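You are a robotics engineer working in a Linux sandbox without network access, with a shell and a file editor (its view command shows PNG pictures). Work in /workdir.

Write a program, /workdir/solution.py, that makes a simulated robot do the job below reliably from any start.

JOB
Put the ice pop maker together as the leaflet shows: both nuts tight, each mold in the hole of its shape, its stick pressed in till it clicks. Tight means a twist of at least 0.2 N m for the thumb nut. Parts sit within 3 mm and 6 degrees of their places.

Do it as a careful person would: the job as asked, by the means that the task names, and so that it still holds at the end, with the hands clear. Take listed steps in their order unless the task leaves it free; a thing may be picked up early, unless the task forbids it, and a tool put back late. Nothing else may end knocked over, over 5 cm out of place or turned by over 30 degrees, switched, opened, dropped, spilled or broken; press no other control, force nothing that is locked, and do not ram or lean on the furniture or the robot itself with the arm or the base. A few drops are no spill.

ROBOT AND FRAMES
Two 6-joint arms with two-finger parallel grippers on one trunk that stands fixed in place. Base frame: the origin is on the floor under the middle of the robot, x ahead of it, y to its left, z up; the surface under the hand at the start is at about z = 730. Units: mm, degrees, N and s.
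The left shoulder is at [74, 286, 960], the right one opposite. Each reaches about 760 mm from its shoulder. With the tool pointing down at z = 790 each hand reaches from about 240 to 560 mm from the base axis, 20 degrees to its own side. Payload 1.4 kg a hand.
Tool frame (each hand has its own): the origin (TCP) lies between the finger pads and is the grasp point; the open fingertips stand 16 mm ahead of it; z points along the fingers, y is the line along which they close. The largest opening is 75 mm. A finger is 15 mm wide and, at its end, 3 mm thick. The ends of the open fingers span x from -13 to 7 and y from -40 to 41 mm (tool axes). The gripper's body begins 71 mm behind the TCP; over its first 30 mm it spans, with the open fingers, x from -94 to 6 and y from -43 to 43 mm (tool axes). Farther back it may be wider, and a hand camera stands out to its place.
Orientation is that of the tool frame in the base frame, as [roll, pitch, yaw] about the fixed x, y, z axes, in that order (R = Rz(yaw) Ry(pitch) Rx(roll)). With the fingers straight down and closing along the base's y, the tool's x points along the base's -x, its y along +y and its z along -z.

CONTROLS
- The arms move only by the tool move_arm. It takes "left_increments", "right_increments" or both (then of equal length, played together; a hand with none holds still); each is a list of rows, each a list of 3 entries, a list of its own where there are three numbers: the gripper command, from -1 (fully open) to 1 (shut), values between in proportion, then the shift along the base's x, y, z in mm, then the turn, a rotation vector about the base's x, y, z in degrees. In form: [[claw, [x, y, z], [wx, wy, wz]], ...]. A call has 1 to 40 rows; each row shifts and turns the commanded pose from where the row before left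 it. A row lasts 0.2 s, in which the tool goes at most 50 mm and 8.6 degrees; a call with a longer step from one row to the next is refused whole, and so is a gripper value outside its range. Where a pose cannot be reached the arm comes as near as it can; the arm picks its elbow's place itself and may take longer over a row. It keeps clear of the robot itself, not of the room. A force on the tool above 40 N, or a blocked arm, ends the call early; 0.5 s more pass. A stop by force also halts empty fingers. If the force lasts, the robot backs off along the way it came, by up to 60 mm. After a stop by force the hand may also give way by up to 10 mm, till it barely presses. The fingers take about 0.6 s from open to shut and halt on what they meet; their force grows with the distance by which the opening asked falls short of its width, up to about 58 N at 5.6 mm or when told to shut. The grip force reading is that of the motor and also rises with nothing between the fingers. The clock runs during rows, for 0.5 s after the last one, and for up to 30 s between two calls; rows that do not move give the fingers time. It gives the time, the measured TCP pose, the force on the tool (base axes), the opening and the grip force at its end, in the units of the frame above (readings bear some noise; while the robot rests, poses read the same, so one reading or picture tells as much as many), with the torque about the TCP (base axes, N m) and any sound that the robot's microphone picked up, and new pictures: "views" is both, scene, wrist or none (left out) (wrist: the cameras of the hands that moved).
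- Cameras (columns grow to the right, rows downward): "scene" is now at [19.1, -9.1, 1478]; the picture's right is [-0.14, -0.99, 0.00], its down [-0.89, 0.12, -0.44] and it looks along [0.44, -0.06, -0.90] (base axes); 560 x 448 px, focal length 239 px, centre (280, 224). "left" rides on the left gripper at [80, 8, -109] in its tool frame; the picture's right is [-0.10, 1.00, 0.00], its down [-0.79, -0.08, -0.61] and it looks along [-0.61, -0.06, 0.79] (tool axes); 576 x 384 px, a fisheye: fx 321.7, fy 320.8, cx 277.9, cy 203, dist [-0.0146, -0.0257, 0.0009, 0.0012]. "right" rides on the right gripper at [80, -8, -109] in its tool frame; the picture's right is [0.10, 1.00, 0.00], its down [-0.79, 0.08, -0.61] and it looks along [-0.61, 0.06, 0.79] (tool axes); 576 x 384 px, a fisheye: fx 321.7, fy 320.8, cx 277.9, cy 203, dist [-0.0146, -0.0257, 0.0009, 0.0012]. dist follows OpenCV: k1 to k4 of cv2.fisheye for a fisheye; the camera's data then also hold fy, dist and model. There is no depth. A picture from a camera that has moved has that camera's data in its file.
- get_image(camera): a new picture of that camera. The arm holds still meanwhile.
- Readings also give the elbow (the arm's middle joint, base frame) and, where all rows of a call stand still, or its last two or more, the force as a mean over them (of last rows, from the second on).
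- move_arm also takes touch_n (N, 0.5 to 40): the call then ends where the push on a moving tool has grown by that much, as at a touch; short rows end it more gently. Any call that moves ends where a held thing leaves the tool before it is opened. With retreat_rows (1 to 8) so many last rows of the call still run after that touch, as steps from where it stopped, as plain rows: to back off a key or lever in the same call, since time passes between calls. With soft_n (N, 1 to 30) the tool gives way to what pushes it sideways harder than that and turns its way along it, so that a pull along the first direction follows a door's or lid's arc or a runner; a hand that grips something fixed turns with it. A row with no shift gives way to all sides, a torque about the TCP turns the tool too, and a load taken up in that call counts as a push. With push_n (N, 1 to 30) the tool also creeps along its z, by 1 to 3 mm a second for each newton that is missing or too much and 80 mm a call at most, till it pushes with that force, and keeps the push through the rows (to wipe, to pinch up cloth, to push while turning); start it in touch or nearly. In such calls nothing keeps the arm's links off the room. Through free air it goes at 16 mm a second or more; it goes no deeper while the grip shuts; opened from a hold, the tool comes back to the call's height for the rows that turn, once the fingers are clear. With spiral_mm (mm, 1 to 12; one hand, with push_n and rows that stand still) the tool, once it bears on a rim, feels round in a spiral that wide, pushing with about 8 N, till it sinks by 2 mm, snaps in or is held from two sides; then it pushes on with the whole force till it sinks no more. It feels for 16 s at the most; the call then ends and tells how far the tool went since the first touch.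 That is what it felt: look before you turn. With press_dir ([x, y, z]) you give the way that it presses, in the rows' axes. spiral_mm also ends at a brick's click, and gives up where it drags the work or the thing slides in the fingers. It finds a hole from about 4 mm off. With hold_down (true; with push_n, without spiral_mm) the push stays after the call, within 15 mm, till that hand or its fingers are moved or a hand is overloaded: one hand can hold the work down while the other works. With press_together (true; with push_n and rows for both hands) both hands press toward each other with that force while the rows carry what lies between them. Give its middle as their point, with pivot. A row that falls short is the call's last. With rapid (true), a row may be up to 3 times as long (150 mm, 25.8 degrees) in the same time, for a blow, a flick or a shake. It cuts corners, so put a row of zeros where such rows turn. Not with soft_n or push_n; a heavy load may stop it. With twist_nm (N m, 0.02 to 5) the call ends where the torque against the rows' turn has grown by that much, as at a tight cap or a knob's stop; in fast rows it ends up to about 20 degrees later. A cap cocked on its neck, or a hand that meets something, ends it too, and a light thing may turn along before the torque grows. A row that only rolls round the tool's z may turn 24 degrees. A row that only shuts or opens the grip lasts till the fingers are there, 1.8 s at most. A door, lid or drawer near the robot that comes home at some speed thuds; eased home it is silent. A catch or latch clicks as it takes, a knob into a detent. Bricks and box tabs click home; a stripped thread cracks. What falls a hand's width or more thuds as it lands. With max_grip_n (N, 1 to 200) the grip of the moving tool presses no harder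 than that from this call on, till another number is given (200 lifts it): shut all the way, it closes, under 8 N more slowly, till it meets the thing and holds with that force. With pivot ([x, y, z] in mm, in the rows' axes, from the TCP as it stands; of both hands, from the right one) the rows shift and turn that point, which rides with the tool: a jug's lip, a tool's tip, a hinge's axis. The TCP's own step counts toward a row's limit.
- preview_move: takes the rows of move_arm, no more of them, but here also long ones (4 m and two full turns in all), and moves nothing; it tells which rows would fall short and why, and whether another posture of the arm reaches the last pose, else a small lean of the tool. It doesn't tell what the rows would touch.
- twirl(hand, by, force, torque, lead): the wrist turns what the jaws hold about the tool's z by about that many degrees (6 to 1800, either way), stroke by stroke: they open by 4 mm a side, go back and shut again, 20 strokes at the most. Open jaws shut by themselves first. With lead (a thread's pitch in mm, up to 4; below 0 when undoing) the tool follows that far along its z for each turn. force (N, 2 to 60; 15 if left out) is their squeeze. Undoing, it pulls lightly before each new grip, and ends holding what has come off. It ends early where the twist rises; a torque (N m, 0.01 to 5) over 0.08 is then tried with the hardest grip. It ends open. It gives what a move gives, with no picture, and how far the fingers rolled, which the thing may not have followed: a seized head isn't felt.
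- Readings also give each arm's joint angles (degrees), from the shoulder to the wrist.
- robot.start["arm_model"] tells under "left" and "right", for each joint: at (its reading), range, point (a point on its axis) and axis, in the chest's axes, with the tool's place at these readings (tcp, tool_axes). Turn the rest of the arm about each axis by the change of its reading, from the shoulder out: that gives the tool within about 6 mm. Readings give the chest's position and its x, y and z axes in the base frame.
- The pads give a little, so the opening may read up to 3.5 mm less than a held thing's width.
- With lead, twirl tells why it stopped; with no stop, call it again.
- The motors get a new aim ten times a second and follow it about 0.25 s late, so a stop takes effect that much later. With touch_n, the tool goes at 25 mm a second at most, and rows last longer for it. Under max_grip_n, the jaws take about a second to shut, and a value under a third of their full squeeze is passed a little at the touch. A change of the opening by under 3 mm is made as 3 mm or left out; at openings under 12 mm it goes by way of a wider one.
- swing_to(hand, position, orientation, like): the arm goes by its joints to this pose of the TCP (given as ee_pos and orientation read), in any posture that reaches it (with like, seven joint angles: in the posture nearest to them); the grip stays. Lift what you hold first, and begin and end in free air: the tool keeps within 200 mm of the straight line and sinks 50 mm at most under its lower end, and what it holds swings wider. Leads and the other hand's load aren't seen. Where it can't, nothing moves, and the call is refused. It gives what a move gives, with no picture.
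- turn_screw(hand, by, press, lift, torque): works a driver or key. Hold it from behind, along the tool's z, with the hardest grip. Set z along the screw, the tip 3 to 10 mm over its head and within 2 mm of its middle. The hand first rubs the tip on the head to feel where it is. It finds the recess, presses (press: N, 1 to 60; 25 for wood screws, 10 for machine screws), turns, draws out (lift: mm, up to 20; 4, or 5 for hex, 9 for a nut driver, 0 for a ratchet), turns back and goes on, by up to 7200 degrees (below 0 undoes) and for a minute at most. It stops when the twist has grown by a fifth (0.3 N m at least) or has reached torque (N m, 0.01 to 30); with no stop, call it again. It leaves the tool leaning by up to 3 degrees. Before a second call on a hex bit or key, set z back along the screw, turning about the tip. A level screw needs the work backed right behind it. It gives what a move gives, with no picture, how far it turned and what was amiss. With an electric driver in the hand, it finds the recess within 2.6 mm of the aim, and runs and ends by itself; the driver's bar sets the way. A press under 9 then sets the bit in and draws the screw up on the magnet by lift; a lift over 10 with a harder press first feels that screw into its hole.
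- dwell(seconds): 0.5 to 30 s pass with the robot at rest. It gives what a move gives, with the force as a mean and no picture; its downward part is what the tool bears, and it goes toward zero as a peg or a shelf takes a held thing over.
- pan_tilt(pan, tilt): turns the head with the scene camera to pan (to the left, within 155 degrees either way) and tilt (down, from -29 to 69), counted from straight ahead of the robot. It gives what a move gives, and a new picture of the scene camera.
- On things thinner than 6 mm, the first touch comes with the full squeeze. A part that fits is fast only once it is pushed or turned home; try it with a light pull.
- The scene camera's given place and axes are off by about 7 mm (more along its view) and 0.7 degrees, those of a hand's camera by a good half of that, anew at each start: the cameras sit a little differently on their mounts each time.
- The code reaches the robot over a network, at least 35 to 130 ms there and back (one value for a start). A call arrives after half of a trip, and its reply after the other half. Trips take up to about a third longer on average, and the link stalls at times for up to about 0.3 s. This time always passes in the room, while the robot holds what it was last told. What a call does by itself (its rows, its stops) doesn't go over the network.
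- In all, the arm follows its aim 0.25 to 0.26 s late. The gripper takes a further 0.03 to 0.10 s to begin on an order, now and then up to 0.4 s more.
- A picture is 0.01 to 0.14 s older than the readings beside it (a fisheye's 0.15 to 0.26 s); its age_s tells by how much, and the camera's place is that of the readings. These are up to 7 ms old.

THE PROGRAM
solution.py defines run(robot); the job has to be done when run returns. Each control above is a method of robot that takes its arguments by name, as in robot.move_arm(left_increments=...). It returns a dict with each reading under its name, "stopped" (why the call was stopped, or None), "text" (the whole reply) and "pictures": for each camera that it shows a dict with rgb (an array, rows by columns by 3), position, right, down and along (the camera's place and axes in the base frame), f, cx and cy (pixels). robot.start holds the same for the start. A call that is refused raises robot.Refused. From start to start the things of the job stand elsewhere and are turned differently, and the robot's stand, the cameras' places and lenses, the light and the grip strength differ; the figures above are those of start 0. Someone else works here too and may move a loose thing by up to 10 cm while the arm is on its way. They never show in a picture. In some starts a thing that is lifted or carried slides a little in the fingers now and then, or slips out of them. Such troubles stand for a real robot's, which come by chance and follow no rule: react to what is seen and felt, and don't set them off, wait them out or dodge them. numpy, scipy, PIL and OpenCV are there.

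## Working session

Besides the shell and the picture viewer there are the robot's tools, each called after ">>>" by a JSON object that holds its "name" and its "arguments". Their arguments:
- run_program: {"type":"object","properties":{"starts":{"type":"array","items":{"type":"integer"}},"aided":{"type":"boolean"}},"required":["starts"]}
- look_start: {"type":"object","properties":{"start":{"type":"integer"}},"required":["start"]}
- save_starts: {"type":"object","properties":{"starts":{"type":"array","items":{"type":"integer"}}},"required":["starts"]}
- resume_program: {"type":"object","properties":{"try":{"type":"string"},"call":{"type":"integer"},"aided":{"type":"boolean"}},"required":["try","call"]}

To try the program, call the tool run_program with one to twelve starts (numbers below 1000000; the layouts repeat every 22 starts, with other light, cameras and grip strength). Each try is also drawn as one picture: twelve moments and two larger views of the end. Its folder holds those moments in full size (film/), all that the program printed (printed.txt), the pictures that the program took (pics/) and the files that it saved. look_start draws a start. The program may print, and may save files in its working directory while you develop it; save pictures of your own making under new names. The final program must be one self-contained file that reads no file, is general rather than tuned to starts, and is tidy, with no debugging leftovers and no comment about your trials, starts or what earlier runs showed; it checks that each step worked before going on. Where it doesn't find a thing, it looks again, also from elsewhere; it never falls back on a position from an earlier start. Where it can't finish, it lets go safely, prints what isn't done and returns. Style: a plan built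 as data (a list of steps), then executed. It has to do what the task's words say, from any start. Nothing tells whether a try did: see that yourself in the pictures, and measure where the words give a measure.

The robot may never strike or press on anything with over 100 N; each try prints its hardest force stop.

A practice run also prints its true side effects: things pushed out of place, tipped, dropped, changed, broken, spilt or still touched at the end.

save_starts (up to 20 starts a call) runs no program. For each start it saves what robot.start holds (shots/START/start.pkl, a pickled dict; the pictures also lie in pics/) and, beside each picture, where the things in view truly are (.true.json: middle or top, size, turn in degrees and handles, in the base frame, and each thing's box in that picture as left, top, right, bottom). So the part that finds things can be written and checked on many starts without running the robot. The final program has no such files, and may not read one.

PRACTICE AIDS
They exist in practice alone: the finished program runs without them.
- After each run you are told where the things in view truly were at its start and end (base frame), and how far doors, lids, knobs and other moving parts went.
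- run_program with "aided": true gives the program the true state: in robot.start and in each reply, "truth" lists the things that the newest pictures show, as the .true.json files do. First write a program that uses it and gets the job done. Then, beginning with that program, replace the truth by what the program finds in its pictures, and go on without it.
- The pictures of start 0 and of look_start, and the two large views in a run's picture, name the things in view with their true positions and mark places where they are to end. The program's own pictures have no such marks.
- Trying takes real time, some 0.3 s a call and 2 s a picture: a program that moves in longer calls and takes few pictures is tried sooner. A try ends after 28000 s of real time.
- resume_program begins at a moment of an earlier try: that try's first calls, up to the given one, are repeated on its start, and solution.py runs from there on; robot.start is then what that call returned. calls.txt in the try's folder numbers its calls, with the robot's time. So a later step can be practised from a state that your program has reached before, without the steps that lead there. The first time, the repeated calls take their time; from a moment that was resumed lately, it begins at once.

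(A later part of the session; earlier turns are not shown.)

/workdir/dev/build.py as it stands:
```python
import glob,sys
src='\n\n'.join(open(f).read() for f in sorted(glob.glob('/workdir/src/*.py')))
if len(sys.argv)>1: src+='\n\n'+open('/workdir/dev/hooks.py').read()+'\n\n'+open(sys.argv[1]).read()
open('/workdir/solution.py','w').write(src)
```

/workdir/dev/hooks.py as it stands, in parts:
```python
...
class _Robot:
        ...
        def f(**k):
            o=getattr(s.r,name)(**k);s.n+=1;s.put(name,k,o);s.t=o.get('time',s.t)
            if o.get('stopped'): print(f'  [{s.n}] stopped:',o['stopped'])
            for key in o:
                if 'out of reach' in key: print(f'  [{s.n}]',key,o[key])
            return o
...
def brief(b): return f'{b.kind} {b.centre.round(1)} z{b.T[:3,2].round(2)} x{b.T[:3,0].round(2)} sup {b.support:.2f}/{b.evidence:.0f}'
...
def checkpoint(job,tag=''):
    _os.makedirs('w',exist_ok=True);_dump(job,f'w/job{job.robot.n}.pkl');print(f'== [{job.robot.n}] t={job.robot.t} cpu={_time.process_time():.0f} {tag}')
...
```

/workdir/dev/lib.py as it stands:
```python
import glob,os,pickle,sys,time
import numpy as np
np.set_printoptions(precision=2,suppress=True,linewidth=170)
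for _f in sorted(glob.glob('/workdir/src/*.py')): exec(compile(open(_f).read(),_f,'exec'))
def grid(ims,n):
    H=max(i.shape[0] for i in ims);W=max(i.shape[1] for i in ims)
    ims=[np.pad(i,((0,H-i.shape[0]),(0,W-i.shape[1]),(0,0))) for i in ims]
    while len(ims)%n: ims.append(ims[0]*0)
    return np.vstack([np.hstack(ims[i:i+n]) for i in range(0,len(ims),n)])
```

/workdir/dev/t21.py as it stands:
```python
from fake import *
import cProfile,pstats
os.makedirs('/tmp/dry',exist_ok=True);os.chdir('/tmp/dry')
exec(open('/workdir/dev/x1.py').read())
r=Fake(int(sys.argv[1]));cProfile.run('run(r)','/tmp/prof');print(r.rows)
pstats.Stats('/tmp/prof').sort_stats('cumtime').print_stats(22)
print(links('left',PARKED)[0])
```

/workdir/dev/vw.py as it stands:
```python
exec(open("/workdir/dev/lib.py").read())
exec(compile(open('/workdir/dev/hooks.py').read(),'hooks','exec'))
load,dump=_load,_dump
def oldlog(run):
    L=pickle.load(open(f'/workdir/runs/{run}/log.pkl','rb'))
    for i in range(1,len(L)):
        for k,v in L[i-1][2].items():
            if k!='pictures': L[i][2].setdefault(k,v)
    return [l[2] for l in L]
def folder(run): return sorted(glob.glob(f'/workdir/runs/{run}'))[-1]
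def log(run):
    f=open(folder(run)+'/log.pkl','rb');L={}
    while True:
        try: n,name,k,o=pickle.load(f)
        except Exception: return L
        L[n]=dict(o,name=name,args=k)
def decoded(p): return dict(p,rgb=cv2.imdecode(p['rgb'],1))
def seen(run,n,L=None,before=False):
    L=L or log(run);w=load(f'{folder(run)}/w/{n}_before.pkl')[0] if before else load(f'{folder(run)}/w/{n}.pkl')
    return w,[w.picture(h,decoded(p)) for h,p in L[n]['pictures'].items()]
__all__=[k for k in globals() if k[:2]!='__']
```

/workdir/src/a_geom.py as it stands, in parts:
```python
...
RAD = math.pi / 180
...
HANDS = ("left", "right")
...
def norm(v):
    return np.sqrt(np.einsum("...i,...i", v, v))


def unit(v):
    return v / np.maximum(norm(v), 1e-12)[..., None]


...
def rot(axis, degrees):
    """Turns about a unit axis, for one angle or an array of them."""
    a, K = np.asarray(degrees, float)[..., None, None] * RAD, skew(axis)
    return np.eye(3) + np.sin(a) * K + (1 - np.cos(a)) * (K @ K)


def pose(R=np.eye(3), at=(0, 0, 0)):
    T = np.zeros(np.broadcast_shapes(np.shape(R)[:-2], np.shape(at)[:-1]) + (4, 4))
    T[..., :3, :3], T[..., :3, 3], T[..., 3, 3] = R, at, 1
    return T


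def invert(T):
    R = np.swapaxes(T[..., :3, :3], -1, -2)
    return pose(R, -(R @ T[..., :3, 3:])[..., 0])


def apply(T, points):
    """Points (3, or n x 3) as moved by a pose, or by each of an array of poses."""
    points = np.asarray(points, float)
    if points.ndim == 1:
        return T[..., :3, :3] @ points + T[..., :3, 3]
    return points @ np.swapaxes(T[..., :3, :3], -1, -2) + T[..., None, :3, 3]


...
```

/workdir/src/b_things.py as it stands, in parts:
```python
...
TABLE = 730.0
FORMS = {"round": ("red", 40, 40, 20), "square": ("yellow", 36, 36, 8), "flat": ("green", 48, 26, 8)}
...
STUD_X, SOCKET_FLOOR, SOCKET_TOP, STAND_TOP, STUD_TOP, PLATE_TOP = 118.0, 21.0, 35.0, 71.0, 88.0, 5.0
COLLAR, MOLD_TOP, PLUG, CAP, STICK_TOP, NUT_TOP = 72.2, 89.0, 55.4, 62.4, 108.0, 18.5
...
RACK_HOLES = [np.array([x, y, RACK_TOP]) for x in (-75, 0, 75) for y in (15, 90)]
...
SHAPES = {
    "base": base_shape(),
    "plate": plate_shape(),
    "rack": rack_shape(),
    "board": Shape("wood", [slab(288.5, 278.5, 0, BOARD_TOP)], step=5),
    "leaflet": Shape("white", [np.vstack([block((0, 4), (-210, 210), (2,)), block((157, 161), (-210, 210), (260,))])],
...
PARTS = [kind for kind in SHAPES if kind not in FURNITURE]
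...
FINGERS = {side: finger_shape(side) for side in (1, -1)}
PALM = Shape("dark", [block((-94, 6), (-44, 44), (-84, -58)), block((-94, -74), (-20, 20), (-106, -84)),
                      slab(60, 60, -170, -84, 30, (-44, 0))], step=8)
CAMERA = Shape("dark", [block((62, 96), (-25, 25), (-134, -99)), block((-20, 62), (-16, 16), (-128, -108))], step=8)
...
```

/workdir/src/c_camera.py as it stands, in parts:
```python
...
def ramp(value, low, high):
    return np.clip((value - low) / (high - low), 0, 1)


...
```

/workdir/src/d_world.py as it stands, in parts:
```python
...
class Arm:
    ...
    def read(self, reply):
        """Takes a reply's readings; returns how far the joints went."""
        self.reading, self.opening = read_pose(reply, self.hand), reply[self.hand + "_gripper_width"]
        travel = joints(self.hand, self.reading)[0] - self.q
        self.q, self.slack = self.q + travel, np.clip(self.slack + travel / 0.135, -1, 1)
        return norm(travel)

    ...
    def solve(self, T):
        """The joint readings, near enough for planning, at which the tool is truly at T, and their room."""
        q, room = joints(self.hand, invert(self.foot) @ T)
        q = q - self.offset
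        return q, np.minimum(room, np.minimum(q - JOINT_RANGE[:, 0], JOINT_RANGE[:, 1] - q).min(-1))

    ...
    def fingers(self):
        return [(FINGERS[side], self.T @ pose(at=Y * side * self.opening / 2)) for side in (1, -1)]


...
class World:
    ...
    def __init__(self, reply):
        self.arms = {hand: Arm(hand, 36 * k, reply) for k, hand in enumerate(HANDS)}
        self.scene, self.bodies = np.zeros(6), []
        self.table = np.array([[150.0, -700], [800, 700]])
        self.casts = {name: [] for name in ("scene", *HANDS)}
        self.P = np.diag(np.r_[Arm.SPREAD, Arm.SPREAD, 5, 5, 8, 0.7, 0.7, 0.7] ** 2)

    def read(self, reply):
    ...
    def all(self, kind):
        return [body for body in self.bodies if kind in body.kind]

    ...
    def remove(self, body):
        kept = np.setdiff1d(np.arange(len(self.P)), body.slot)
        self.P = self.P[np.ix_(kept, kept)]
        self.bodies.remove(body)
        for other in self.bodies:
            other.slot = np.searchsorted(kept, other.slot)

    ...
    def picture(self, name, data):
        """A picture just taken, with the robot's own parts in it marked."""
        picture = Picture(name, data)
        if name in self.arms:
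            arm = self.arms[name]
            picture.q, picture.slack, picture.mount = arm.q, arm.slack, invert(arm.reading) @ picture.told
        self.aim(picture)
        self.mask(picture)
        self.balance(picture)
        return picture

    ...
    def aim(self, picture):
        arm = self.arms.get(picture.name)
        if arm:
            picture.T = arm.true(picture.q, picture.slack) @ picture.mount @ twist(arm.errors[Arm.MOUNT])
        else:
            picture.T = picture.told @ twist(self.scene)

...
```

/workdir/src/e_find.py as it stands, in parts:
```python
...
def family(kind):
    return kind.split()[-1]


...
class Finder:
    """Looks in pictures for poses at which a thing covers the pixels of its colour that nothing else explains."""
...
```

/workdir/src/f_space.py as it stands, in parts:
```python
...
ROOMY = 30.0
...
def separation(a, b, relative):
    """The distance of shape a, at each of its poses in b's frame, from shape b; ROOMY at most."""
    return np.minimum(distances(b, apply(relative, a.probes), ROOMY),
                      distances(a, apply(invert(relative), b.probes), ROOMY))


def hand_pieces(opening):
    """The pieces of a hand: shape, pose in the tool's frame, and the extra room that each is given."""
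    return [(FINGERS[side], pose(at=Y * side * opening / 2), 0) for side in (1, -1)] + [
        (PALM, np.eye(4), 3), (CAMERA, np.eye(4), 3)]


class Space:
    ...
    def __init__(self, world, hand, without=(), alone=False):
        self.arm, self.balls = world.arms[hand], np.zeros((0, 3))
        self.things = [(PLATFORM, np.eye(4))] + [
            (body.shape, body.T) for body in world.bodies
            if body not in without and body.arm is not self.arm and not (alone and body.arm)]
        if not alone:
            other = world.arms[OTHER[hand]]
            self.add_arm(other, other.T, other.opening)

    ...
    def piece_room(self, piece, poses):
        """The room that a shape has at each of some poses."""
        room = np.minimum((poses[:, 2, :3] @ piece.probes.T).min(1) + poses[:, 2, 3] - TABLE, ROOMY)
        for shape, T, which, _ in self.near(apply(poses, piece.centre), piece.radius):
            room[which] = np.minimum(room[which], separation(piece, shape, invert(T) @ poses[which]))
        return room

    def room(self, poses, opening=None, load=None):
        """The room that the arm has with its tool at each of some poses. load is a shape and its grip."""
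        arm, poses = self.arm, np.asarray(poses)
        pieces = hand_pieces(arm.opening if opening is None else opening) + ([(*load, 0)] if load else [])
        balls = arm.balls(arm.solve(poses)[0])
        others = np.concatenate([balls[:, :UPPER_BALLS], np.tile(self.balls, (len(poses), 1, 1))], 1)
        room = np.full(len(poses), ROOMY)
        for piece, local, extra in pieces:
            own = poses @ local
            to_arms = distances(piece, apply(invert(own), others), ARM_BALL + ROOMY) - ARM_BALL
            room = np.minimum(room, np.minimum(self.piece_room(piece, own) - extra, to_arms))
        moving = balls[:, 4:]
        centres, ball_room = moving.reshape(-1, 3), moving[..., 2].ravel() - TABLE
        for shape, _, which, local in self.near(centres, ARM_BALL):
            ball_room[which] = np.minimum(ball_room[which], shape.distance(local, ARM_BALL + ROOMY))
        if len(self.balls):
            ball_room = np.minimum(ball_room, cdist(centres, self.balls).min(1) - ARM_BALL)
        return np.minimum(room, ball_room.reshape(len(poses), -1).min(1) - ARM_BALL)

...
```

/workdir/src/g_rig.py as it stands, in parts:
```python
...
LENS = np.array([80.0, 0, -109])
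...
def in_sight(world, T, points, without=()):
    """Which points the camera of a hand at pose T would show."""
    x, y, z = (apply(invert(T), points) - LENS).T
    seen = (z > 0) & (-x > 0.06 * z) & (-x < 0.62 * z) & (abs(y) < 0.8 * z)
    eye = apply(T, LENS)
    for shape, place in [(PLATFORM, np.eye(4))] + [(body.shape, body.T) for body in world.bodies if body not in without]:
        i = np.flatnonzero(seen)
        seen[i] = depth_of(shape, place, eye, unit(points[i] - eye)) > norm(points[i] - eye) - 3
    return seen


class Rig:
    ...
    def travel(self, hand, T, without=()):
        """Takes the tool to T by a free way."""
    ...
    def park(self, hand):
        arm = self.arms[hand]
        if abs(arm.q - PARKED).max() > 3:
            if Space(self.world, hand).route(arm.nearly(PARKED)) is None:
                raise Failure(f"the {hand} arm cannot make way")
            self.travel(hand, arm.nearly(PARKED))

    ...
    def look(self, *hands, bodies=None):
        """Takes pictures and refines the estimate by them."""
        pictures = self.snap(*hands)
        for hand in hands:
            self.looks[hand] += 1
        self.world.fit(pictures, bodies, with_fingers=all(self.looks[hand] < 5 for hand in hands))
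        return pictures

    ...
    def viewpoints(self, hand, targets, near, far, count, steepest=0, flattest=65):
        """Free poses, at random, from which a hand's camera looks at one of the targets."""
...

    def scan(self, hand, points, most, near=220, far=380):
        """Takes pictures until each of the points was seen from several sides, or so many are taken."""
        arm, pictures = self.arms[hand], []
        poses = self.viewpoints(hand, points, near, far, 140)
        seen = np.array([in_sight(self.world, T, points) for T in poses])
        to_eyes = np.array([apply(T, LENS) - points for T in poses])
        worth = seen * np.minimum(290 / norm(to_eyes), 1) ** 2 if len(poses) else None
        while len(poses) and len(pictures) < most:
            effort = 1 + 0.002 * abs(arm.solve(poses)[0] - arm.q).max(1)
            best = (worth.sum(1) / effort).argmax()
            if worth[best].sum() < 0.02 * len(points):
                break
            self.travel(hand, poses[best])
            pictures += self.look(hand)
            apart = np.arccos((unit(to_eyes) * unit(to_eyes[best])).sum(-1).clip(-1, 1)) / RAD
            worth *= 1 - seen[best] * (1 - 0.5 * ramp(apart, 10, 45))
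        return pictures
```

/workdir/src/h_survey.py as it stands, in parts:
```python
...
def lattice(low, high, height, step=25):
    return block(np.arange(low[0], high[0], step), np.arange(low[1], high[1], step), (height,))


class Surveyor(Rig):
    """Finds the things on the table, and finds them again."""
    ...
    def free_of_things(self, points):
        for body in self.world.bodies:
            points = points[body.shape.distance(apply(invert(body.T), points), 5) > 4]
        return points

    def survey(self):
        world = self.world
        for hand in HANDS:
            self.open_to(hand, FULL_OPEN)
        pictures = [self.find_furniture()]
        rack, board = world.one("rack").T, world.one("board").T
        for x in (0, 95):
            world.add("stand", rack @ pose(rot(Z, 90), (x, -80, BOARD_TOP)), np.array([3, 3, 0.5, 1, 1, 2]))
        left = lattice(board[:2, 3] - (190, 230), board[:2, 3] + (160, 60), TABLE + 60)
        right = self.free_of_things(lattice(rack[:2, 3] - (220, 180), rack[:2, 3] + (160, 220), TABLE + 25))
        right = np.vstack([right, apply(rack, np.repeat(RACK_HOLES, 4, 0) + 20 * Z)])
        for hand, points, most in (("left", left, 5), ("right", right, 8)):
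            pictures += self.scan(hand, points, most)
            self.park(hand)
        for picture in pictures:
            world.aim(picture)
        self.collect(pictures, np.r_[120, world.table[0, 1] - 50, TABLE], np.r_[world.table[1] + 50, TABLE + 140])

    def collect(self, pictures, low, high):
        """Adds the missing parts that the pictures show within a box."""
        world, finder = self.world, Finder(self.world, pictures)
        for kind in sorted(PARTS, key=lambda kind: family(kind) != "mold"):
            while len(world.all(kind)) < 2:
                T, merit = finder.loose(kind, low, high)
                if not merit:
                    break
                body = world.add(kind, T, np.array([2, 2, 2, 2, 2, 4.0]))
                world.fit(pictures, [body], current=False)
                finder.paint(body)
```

View /workdir/v/a.png

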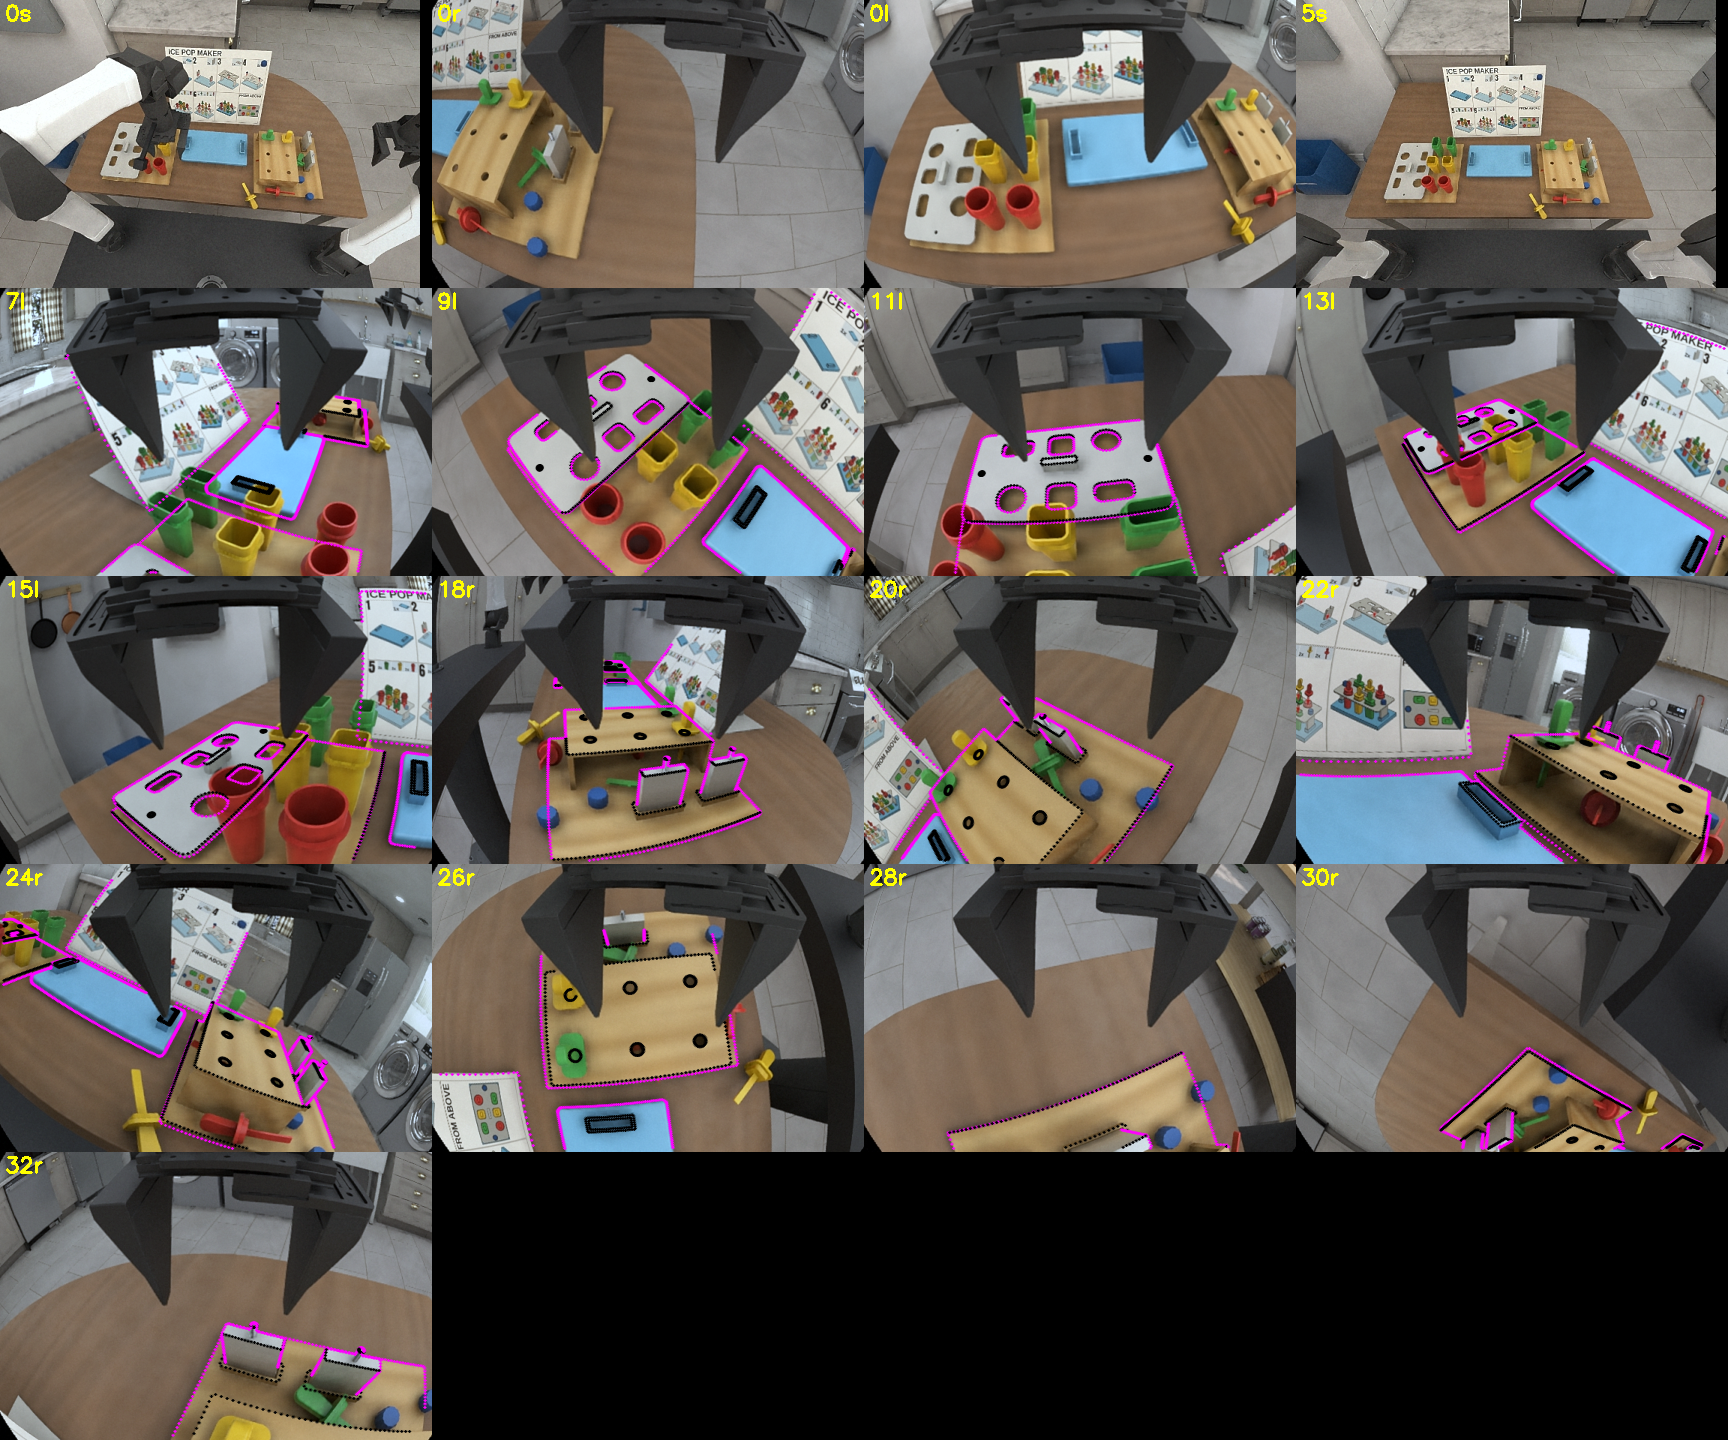

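```bash
cd /workdir; python3 - <<'E'
s=open('src/f_space.py').read()
s=s.replace('''    return [(FINGERS[side], pose(at=Y * side * opening / 2), 0) for side in (1, -1)] + [
        (PALM, np.eye(4), 3), (CAMERA, np.eye(4), 3)]
''','''    fingers = [(FINGERS[side], pose(at=np.multiply.outer(opening, Y) * side / 2), 0) for side in (1, -1)]
    return fingers + [(PALM, np.eye(4), 3), (CAMERA, np.eye(4), 3)]


def hand_room(poses, openings, things):
    """The room between a hand at each of some poses and some shapes, each with its pose."""
    return np.min([separation(piece, shape, invert(T) @ poses @ local) - extra
                   for piece, local, extra in hand_pieces(openings) for shape, T in things], 0)
''')
s=s.replace('''        self.arm, self.balls = world.arms[hand], np.zeros((0, 3))
''','''        self.arm, self.balls, self.floor = world.arms[hand], np.zeros((0, 3)), world.floor
''')
s=s.replace("+ poses[:, 2, 3] - TABLE, ROOMY)","+ poses[:, 2, 3] - self.floor, ROOMY)").replace("moving[..., 2].ravel() - TABLE","moving[..., 2].ravel() - self.floor")
open('src/f_space.py','w').write(s)
s=open('src/d_world.py').read()
s=s.replace("self.table = np.array([[150.0, -700], [800, 700]])","self.table, self.floor = np.array([[150.0, -700], [800, 700]]), TABLE")
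open('src/d_world.py','w').write(s)
E
cat > src/i_grasps.py <<'E'
# ------------------------------------------------------------------ grasps, and the choice among them

PAD = np.array([-1.0, 0, 9])
AJAR, STAND_OFF = 9.0, 55.0


def grasp_sites(kind):
    """Where a thing can be pinched: the point, the line of closing, the width there, and a cost."""
    form = kind.split()[0]
    around = [rot(Z, a) @ X for a in range(0, 180, 30)]
    if form in FORMS:
        length, width = FORMS[form][1:3]
        sides = [(axis, length) for axis in around] if form == "round" else [(X, length), (Y, width)]
    if kind == "base":
        return [((STUD_X, 0, 32), axis, width, cost) for axis, width, cost in ((X, 21, 0), (Y, 65, 1.5))]
    if kind == "stand":
        return [((0, y, z), X, 12.2, abs(y) / 30 + (56 - z) / 60) for y in (-17, 0, 17) for z in (56, 36, 12)] + [
            ((0, 0, z), Y, 56, 0.8 + (58 - z) / 60) for z in (58, 35, 12)]
    if kind == "plate":
        return [((0, 0, z), axis, width, cost + (z - 14) / 4) for z in (14, 16)
                for axis, width, cost in ((Y, 10, 0), (X, 46, 1))]
    if kind == "nut":
        return [((0, 0, z), axis, 25, (z - 11) / 5) for z in (11, 14) for axis in around]
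    if family(kind) == "mold":
        return [((0, 0, z), axis, size - 9.2 * max(1 - z / COLLAR, 0), cost) for axis, size in sides
                for z, cost in ((83, 0), (85, 0.7), (55, 0.6), (25, 0.8))]
    return ([((0, 0, z), Y, 11, cost) for z, cost in ((82, 0), (91, 0.2), (100, 0.6))] + [((0, 0, 98), X, 21, 1.2)]
            + [((0, 0, z), axis, width, cost + (40 - z) / 40) for z in (8, 24, 40)
               for axis, width, cost in ((Y, 3, 0.4), (X, 10, 0.6))]
            + [((0, 0, CAP + 2), axis, size + 4, 1.0) for axis, size in sides[::3 if form == "round" else 1]])


def backed(poses, distance):
    """Tool poses drawn back along the fingers."""
    return poses @ pose(at=-distance * Z)


class Grasps:
    """Poses of the tool in a thing's frame, with the width between the fingers and a cost for each."""

    def __init__(self, poses, widths, costs):
        self.poses, self.widths, self.costs = poses, np.asarray(widths, float), np.asarray(costs, float)

    def __getitem__(self, which):
        return Grasps(self.poses[which], self.widths[which], self.costs[which])


@functools.lru_cache(maxsize=None)
def grasps_of(kind):
    poses, widths, costs = [], [], []
    for point, axis, width, cost in grasp_sites(kind):
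        for side, lean in itertools.product((1, -1), range(0, 360, 15)):
            along = rot(axis, lean) @ -Z
            R = np.c_[np.cross(side * axis, along), side * axis, along]
            poses.append(pose(R, point - R @ PAD))
            widths.append(width)
            costs.append(cost)
    every, thing = Grasps(np.array(poses), widths, costs), [(SHAPES[kind], np.eye(4))]
    every = every[hand_room(every.poses, every.widths + 4, thing) > 0.9]
    for distance in (8, 18, 30, 45):
        every = every[hand_room(backed(every.poses, distance), every.widths + AJAR + 5, thing) > 1.5]
    return every


def sharing(kind, T, width):
    """The room that each grasp of a thing has beside a hand that holds it with its tool at T."""
    every = grasps_of(kind)
    holder = [(shape, T @ local) for shape, local, _ in hand_pieces(width + AJAR)]
    room = hand_room(every.poses, every.widths + AJAR, holder)
    for distance in (20, STAND_OFF):
        i = np.flatnonzero(room > 2)
        if len(i):
            leaving = [(shape, backed(T, distance) @ local) for shape, local, _ in hand_pieces(width + AJAR)]
            room[i] = np.min([room[i], hand_room(backed(every.poses[i], distance), every.widths[i] + AJAR, holder),
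                              hand_room(every.poses[i], every.widths[i], leaving)], 0)
    return room


def hardship(space, stages, openings):
    """The cost of each of some ways of the tool, given as its poses at each stage; infinite if it is barred."""
    slack = np.min([space.arm.solve(poses)[1] for poses in stages], 0)
    room = np.where(slack > 4, ROOMY, 0)
    for poses in stages:
        i = np.flatnonzero(room > 1)
        if len(i):
            room[i] = np.minimum(room[i], space.room(poses[i], openings[i]))
    return np.where(room > 1, 2 * ramp(slack, 18, 4) ** 2 + 4 * ramp(room, 8, 1) ** 2, np.inf)


def best_of(costs, poses, count):
    """The cheapest few of some grasps that are not much alike."""
    costs, chosen = costs.copy(), []
    while len(chosen) < count and np.isfinite(costs.min()):
        chosen.append(costs.argmin())
        costs[norm((poses - poses[chosen[-1]])[:, :3].reshape(-1, 12) / np.tile((1, 1, 1, 50), 3)) < 0.6] += 0.7
        costs[chosen[-1]] = np.inf
    return chosen
E
cat > dev/t22.py <<'E'
from vw import *
for k in ['base','plate']+PARTS:
    t=time.time();g=grasps_of(k);t1=time.time();r=sharing(k,g.poses[0],g.widths[0]);print(k,len(g.poses),f'{t1-t:.1f} {time.time()-t1:.1f}',(r>3).sum(),dict(zip(*np.unique(g.widths.round(),return_counts=True))))
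E
python3 dev/t22.py | sed 's/np.float64//g;s/np.int64//g'
```

```text
base 24 0.1 0.0 0 {(21.0): (12), (65.0): (12)}
plate 46 0.1 0.0 0 {(10.0): (20), (46.0): (26)}
stand 530 0.3 0.7 228 {(12.0): (392), (56.0): (138)}
nut 576 0.3 0.3 28 {(25.0): (576)}
round mold 594 0.5 0.7 317 {(34.0): (216), (38.0): (181), (40.0): (197)}
square mold 168 0.1 0.2 106 {(30.0): (64), (34.0): (52), (36.0): (52)}
flat mold 171 0.1 0.2 102 {(20.0): (30), (24.0): (24), (26.0): (27), (42.0): (33), (46.0): (28), (48.0): (29)}
round stick 395 0.3 0.5 212 {(3.0): (94), (10.0): (94), (11.0): (84), (21.0): (32), (44.0): (91)}
square stick 395 0.3 0.5 212 {(3.0): (94), (10.0): (94), (11.0): (84), (21.0): (32), (40.0): (91)}
flat stick 390 0.3 0.5 211 {(3.0): (88), (10.0): (98), (11.0): (81), (21.0): (32), (30.0): (45), (52.0): (46)}
```

```bash
cd /workdir; python3 - <<'E'
s=open('src/g_rig.py').read()
i=s.index("    def scan(")
s=s[:i]+'''    def scan(self, hand, points, most, earlier=(), near=220, far=380, flattest=60):
        """Takes pictures until each of the points was seen from several sides, or so many are taken."""
        arm, pictures = self.arms[hand], []
        poses = self.viewpoints(hand, points, near, far, 140, flattest=flattest)
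        if not len(poses):
            return pictures
        to_eyes = apply(poses, LENS)[:, None] - points
        worth = np.array([in_sight(self.world, T, points) for T in poses]) * np.minimum(290 / norm(to_eyes), 1) ** 2

        def discount(T):
            to_eye = apply(T, LENS) - points
            apart = np.arccos((unit(to_eyes) * unit(to_eye)).sum(-1).clip(-1, 1)) / RAD
            worth[:] *= 1 - in_sight(self.world, T, points) * (norm(to_eye) < 420) * (1 - 0.5 * ramp(apart, 10, 45))

        for picture in earlier:
            if picture.name in HANDS:
                discount(picture.tool)
        while len(pictures) < most and worth.sum(1).max() > 0.02 * len(points):
            best = (worth.sum(1) / (1 + 0.002 * abs(arm.solve(poses)[0] - arm.q).max(1))).argmax()
            self.travel(hand, poses[best])
            pictures += self.look(hand)
            discount(poses[best])
        return pictures
'''
s=s.replace("seen = (z > 0) & (-x > 0.06 * z)","seen = (z > 0) & (-x > 0.1 * z)")
open('src/g_rig.py','w').write(s)
s=open('src/d_world.py').read()
s=s.replace("picture.q, picture.slack, picture.mount = arm.q, arm.slack, invert(arm.reading) @ picture.told","picture.q, picture.slack, picture.tool = arm.q, arm.slack, arm.T\n            picture.mount = invert(arm.reading) @ picture.told")
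open('src/d_world.py','w').write(s)
s=open('src/h_survey.py').read()
i=s.index("        left = lattice(");j=s.index("    def collect(")
s=s[:i]+'''        left = lattice(board[:2, 3] - (150, 170), board[:2, 3] + (140, 30), TABLE + 60)
        right = self.free_of_things(lattice(rack[:2, 3] - (205, 140), rack[:2, 3] + (140, 190), TABLE + 25))
        roof = apply(rack, np.repeat(RACK_HOLES, 4, 0) + 20 * Z)
        low, high = np.r_[120, world.table[0, 1] - 50, TABLE], np.r_[world.table[1] + 50, TABLE + 140]
        world.floor = TABLE + 125
        pictures += self.scan("left", left, 4)
        self.park("left")
        pictures += self.scan("right", np.vstack([right, roof]), 6)
        self.collect(pictures, low, high)
        world.floor = TABLE
        if self.missing() or any(body.evidence < 200 for body in world.all("stick")):
            for body in [body for body in world.all("stick") if body.evidence < 200]:
                world.remove(body)
            pictures += self.scan("right", right, 4, pictures, near=170, flattest=78)
            self.collect(pictures, low, high)

    def missing(self):
        return [kind for kind in PARTS if len(self.world.all(kind)) < 2]

'''+s[j:]
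s=s.replace('''        world, finder = self.world, Finder(self.world, pictures)
''','''        world = self.world
        for picture in pictures:
            world.aim(picture)
        finder = Finder(world, pictures)
''')
open('src/h_survey.py','w').write(s)
s=open('dev/hooks.py').read()
s+='''import sys as _sys
def quiet():
    _sys.stdout=open('out.txt','w',buffering=1)
def say(*a): print(*a);print(*a,file=_sys.__stdout__ if False else _OUT)
_OUT=_sys.stdout
def guarded(f):
    def run(robot):
        global _OUT
        _OUT=_sys.stdout;quiet()
        try: f(robot)
        except Exception: say(_tb.format_exc()[-900:])
        finally: _sys.stdout=_OUT
    return run
'''
open('dev/hooks.py','w').write(s)
E
cat > dev/x1.py <<'E'
@guarded
def run(robot):
    job=Surveyor(_Robot(robot))
    job.survey()
    checkpoint(job,'survey');say('missing',job.missing())
    for b in job.world.bodies: print(brief(b))
E
python3 dev/t21.py 1 2>&1 | cut -c1-150 | head -8;python3 dev/build.py dev/x1.py
```

```text
missing ['nut', 'round mold', 'square mold', 'flat mold', 'round stick', 'square stick', 'flat stick']
289
Mon Dec 28 11:55:02 2026    /tmp/prof

         3489882 function calls (3469813 primitive calls) in 31.079 seconds

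   Ordered by: cumulative time
   List reduced from 530 to 22 due to restriction <22>
```

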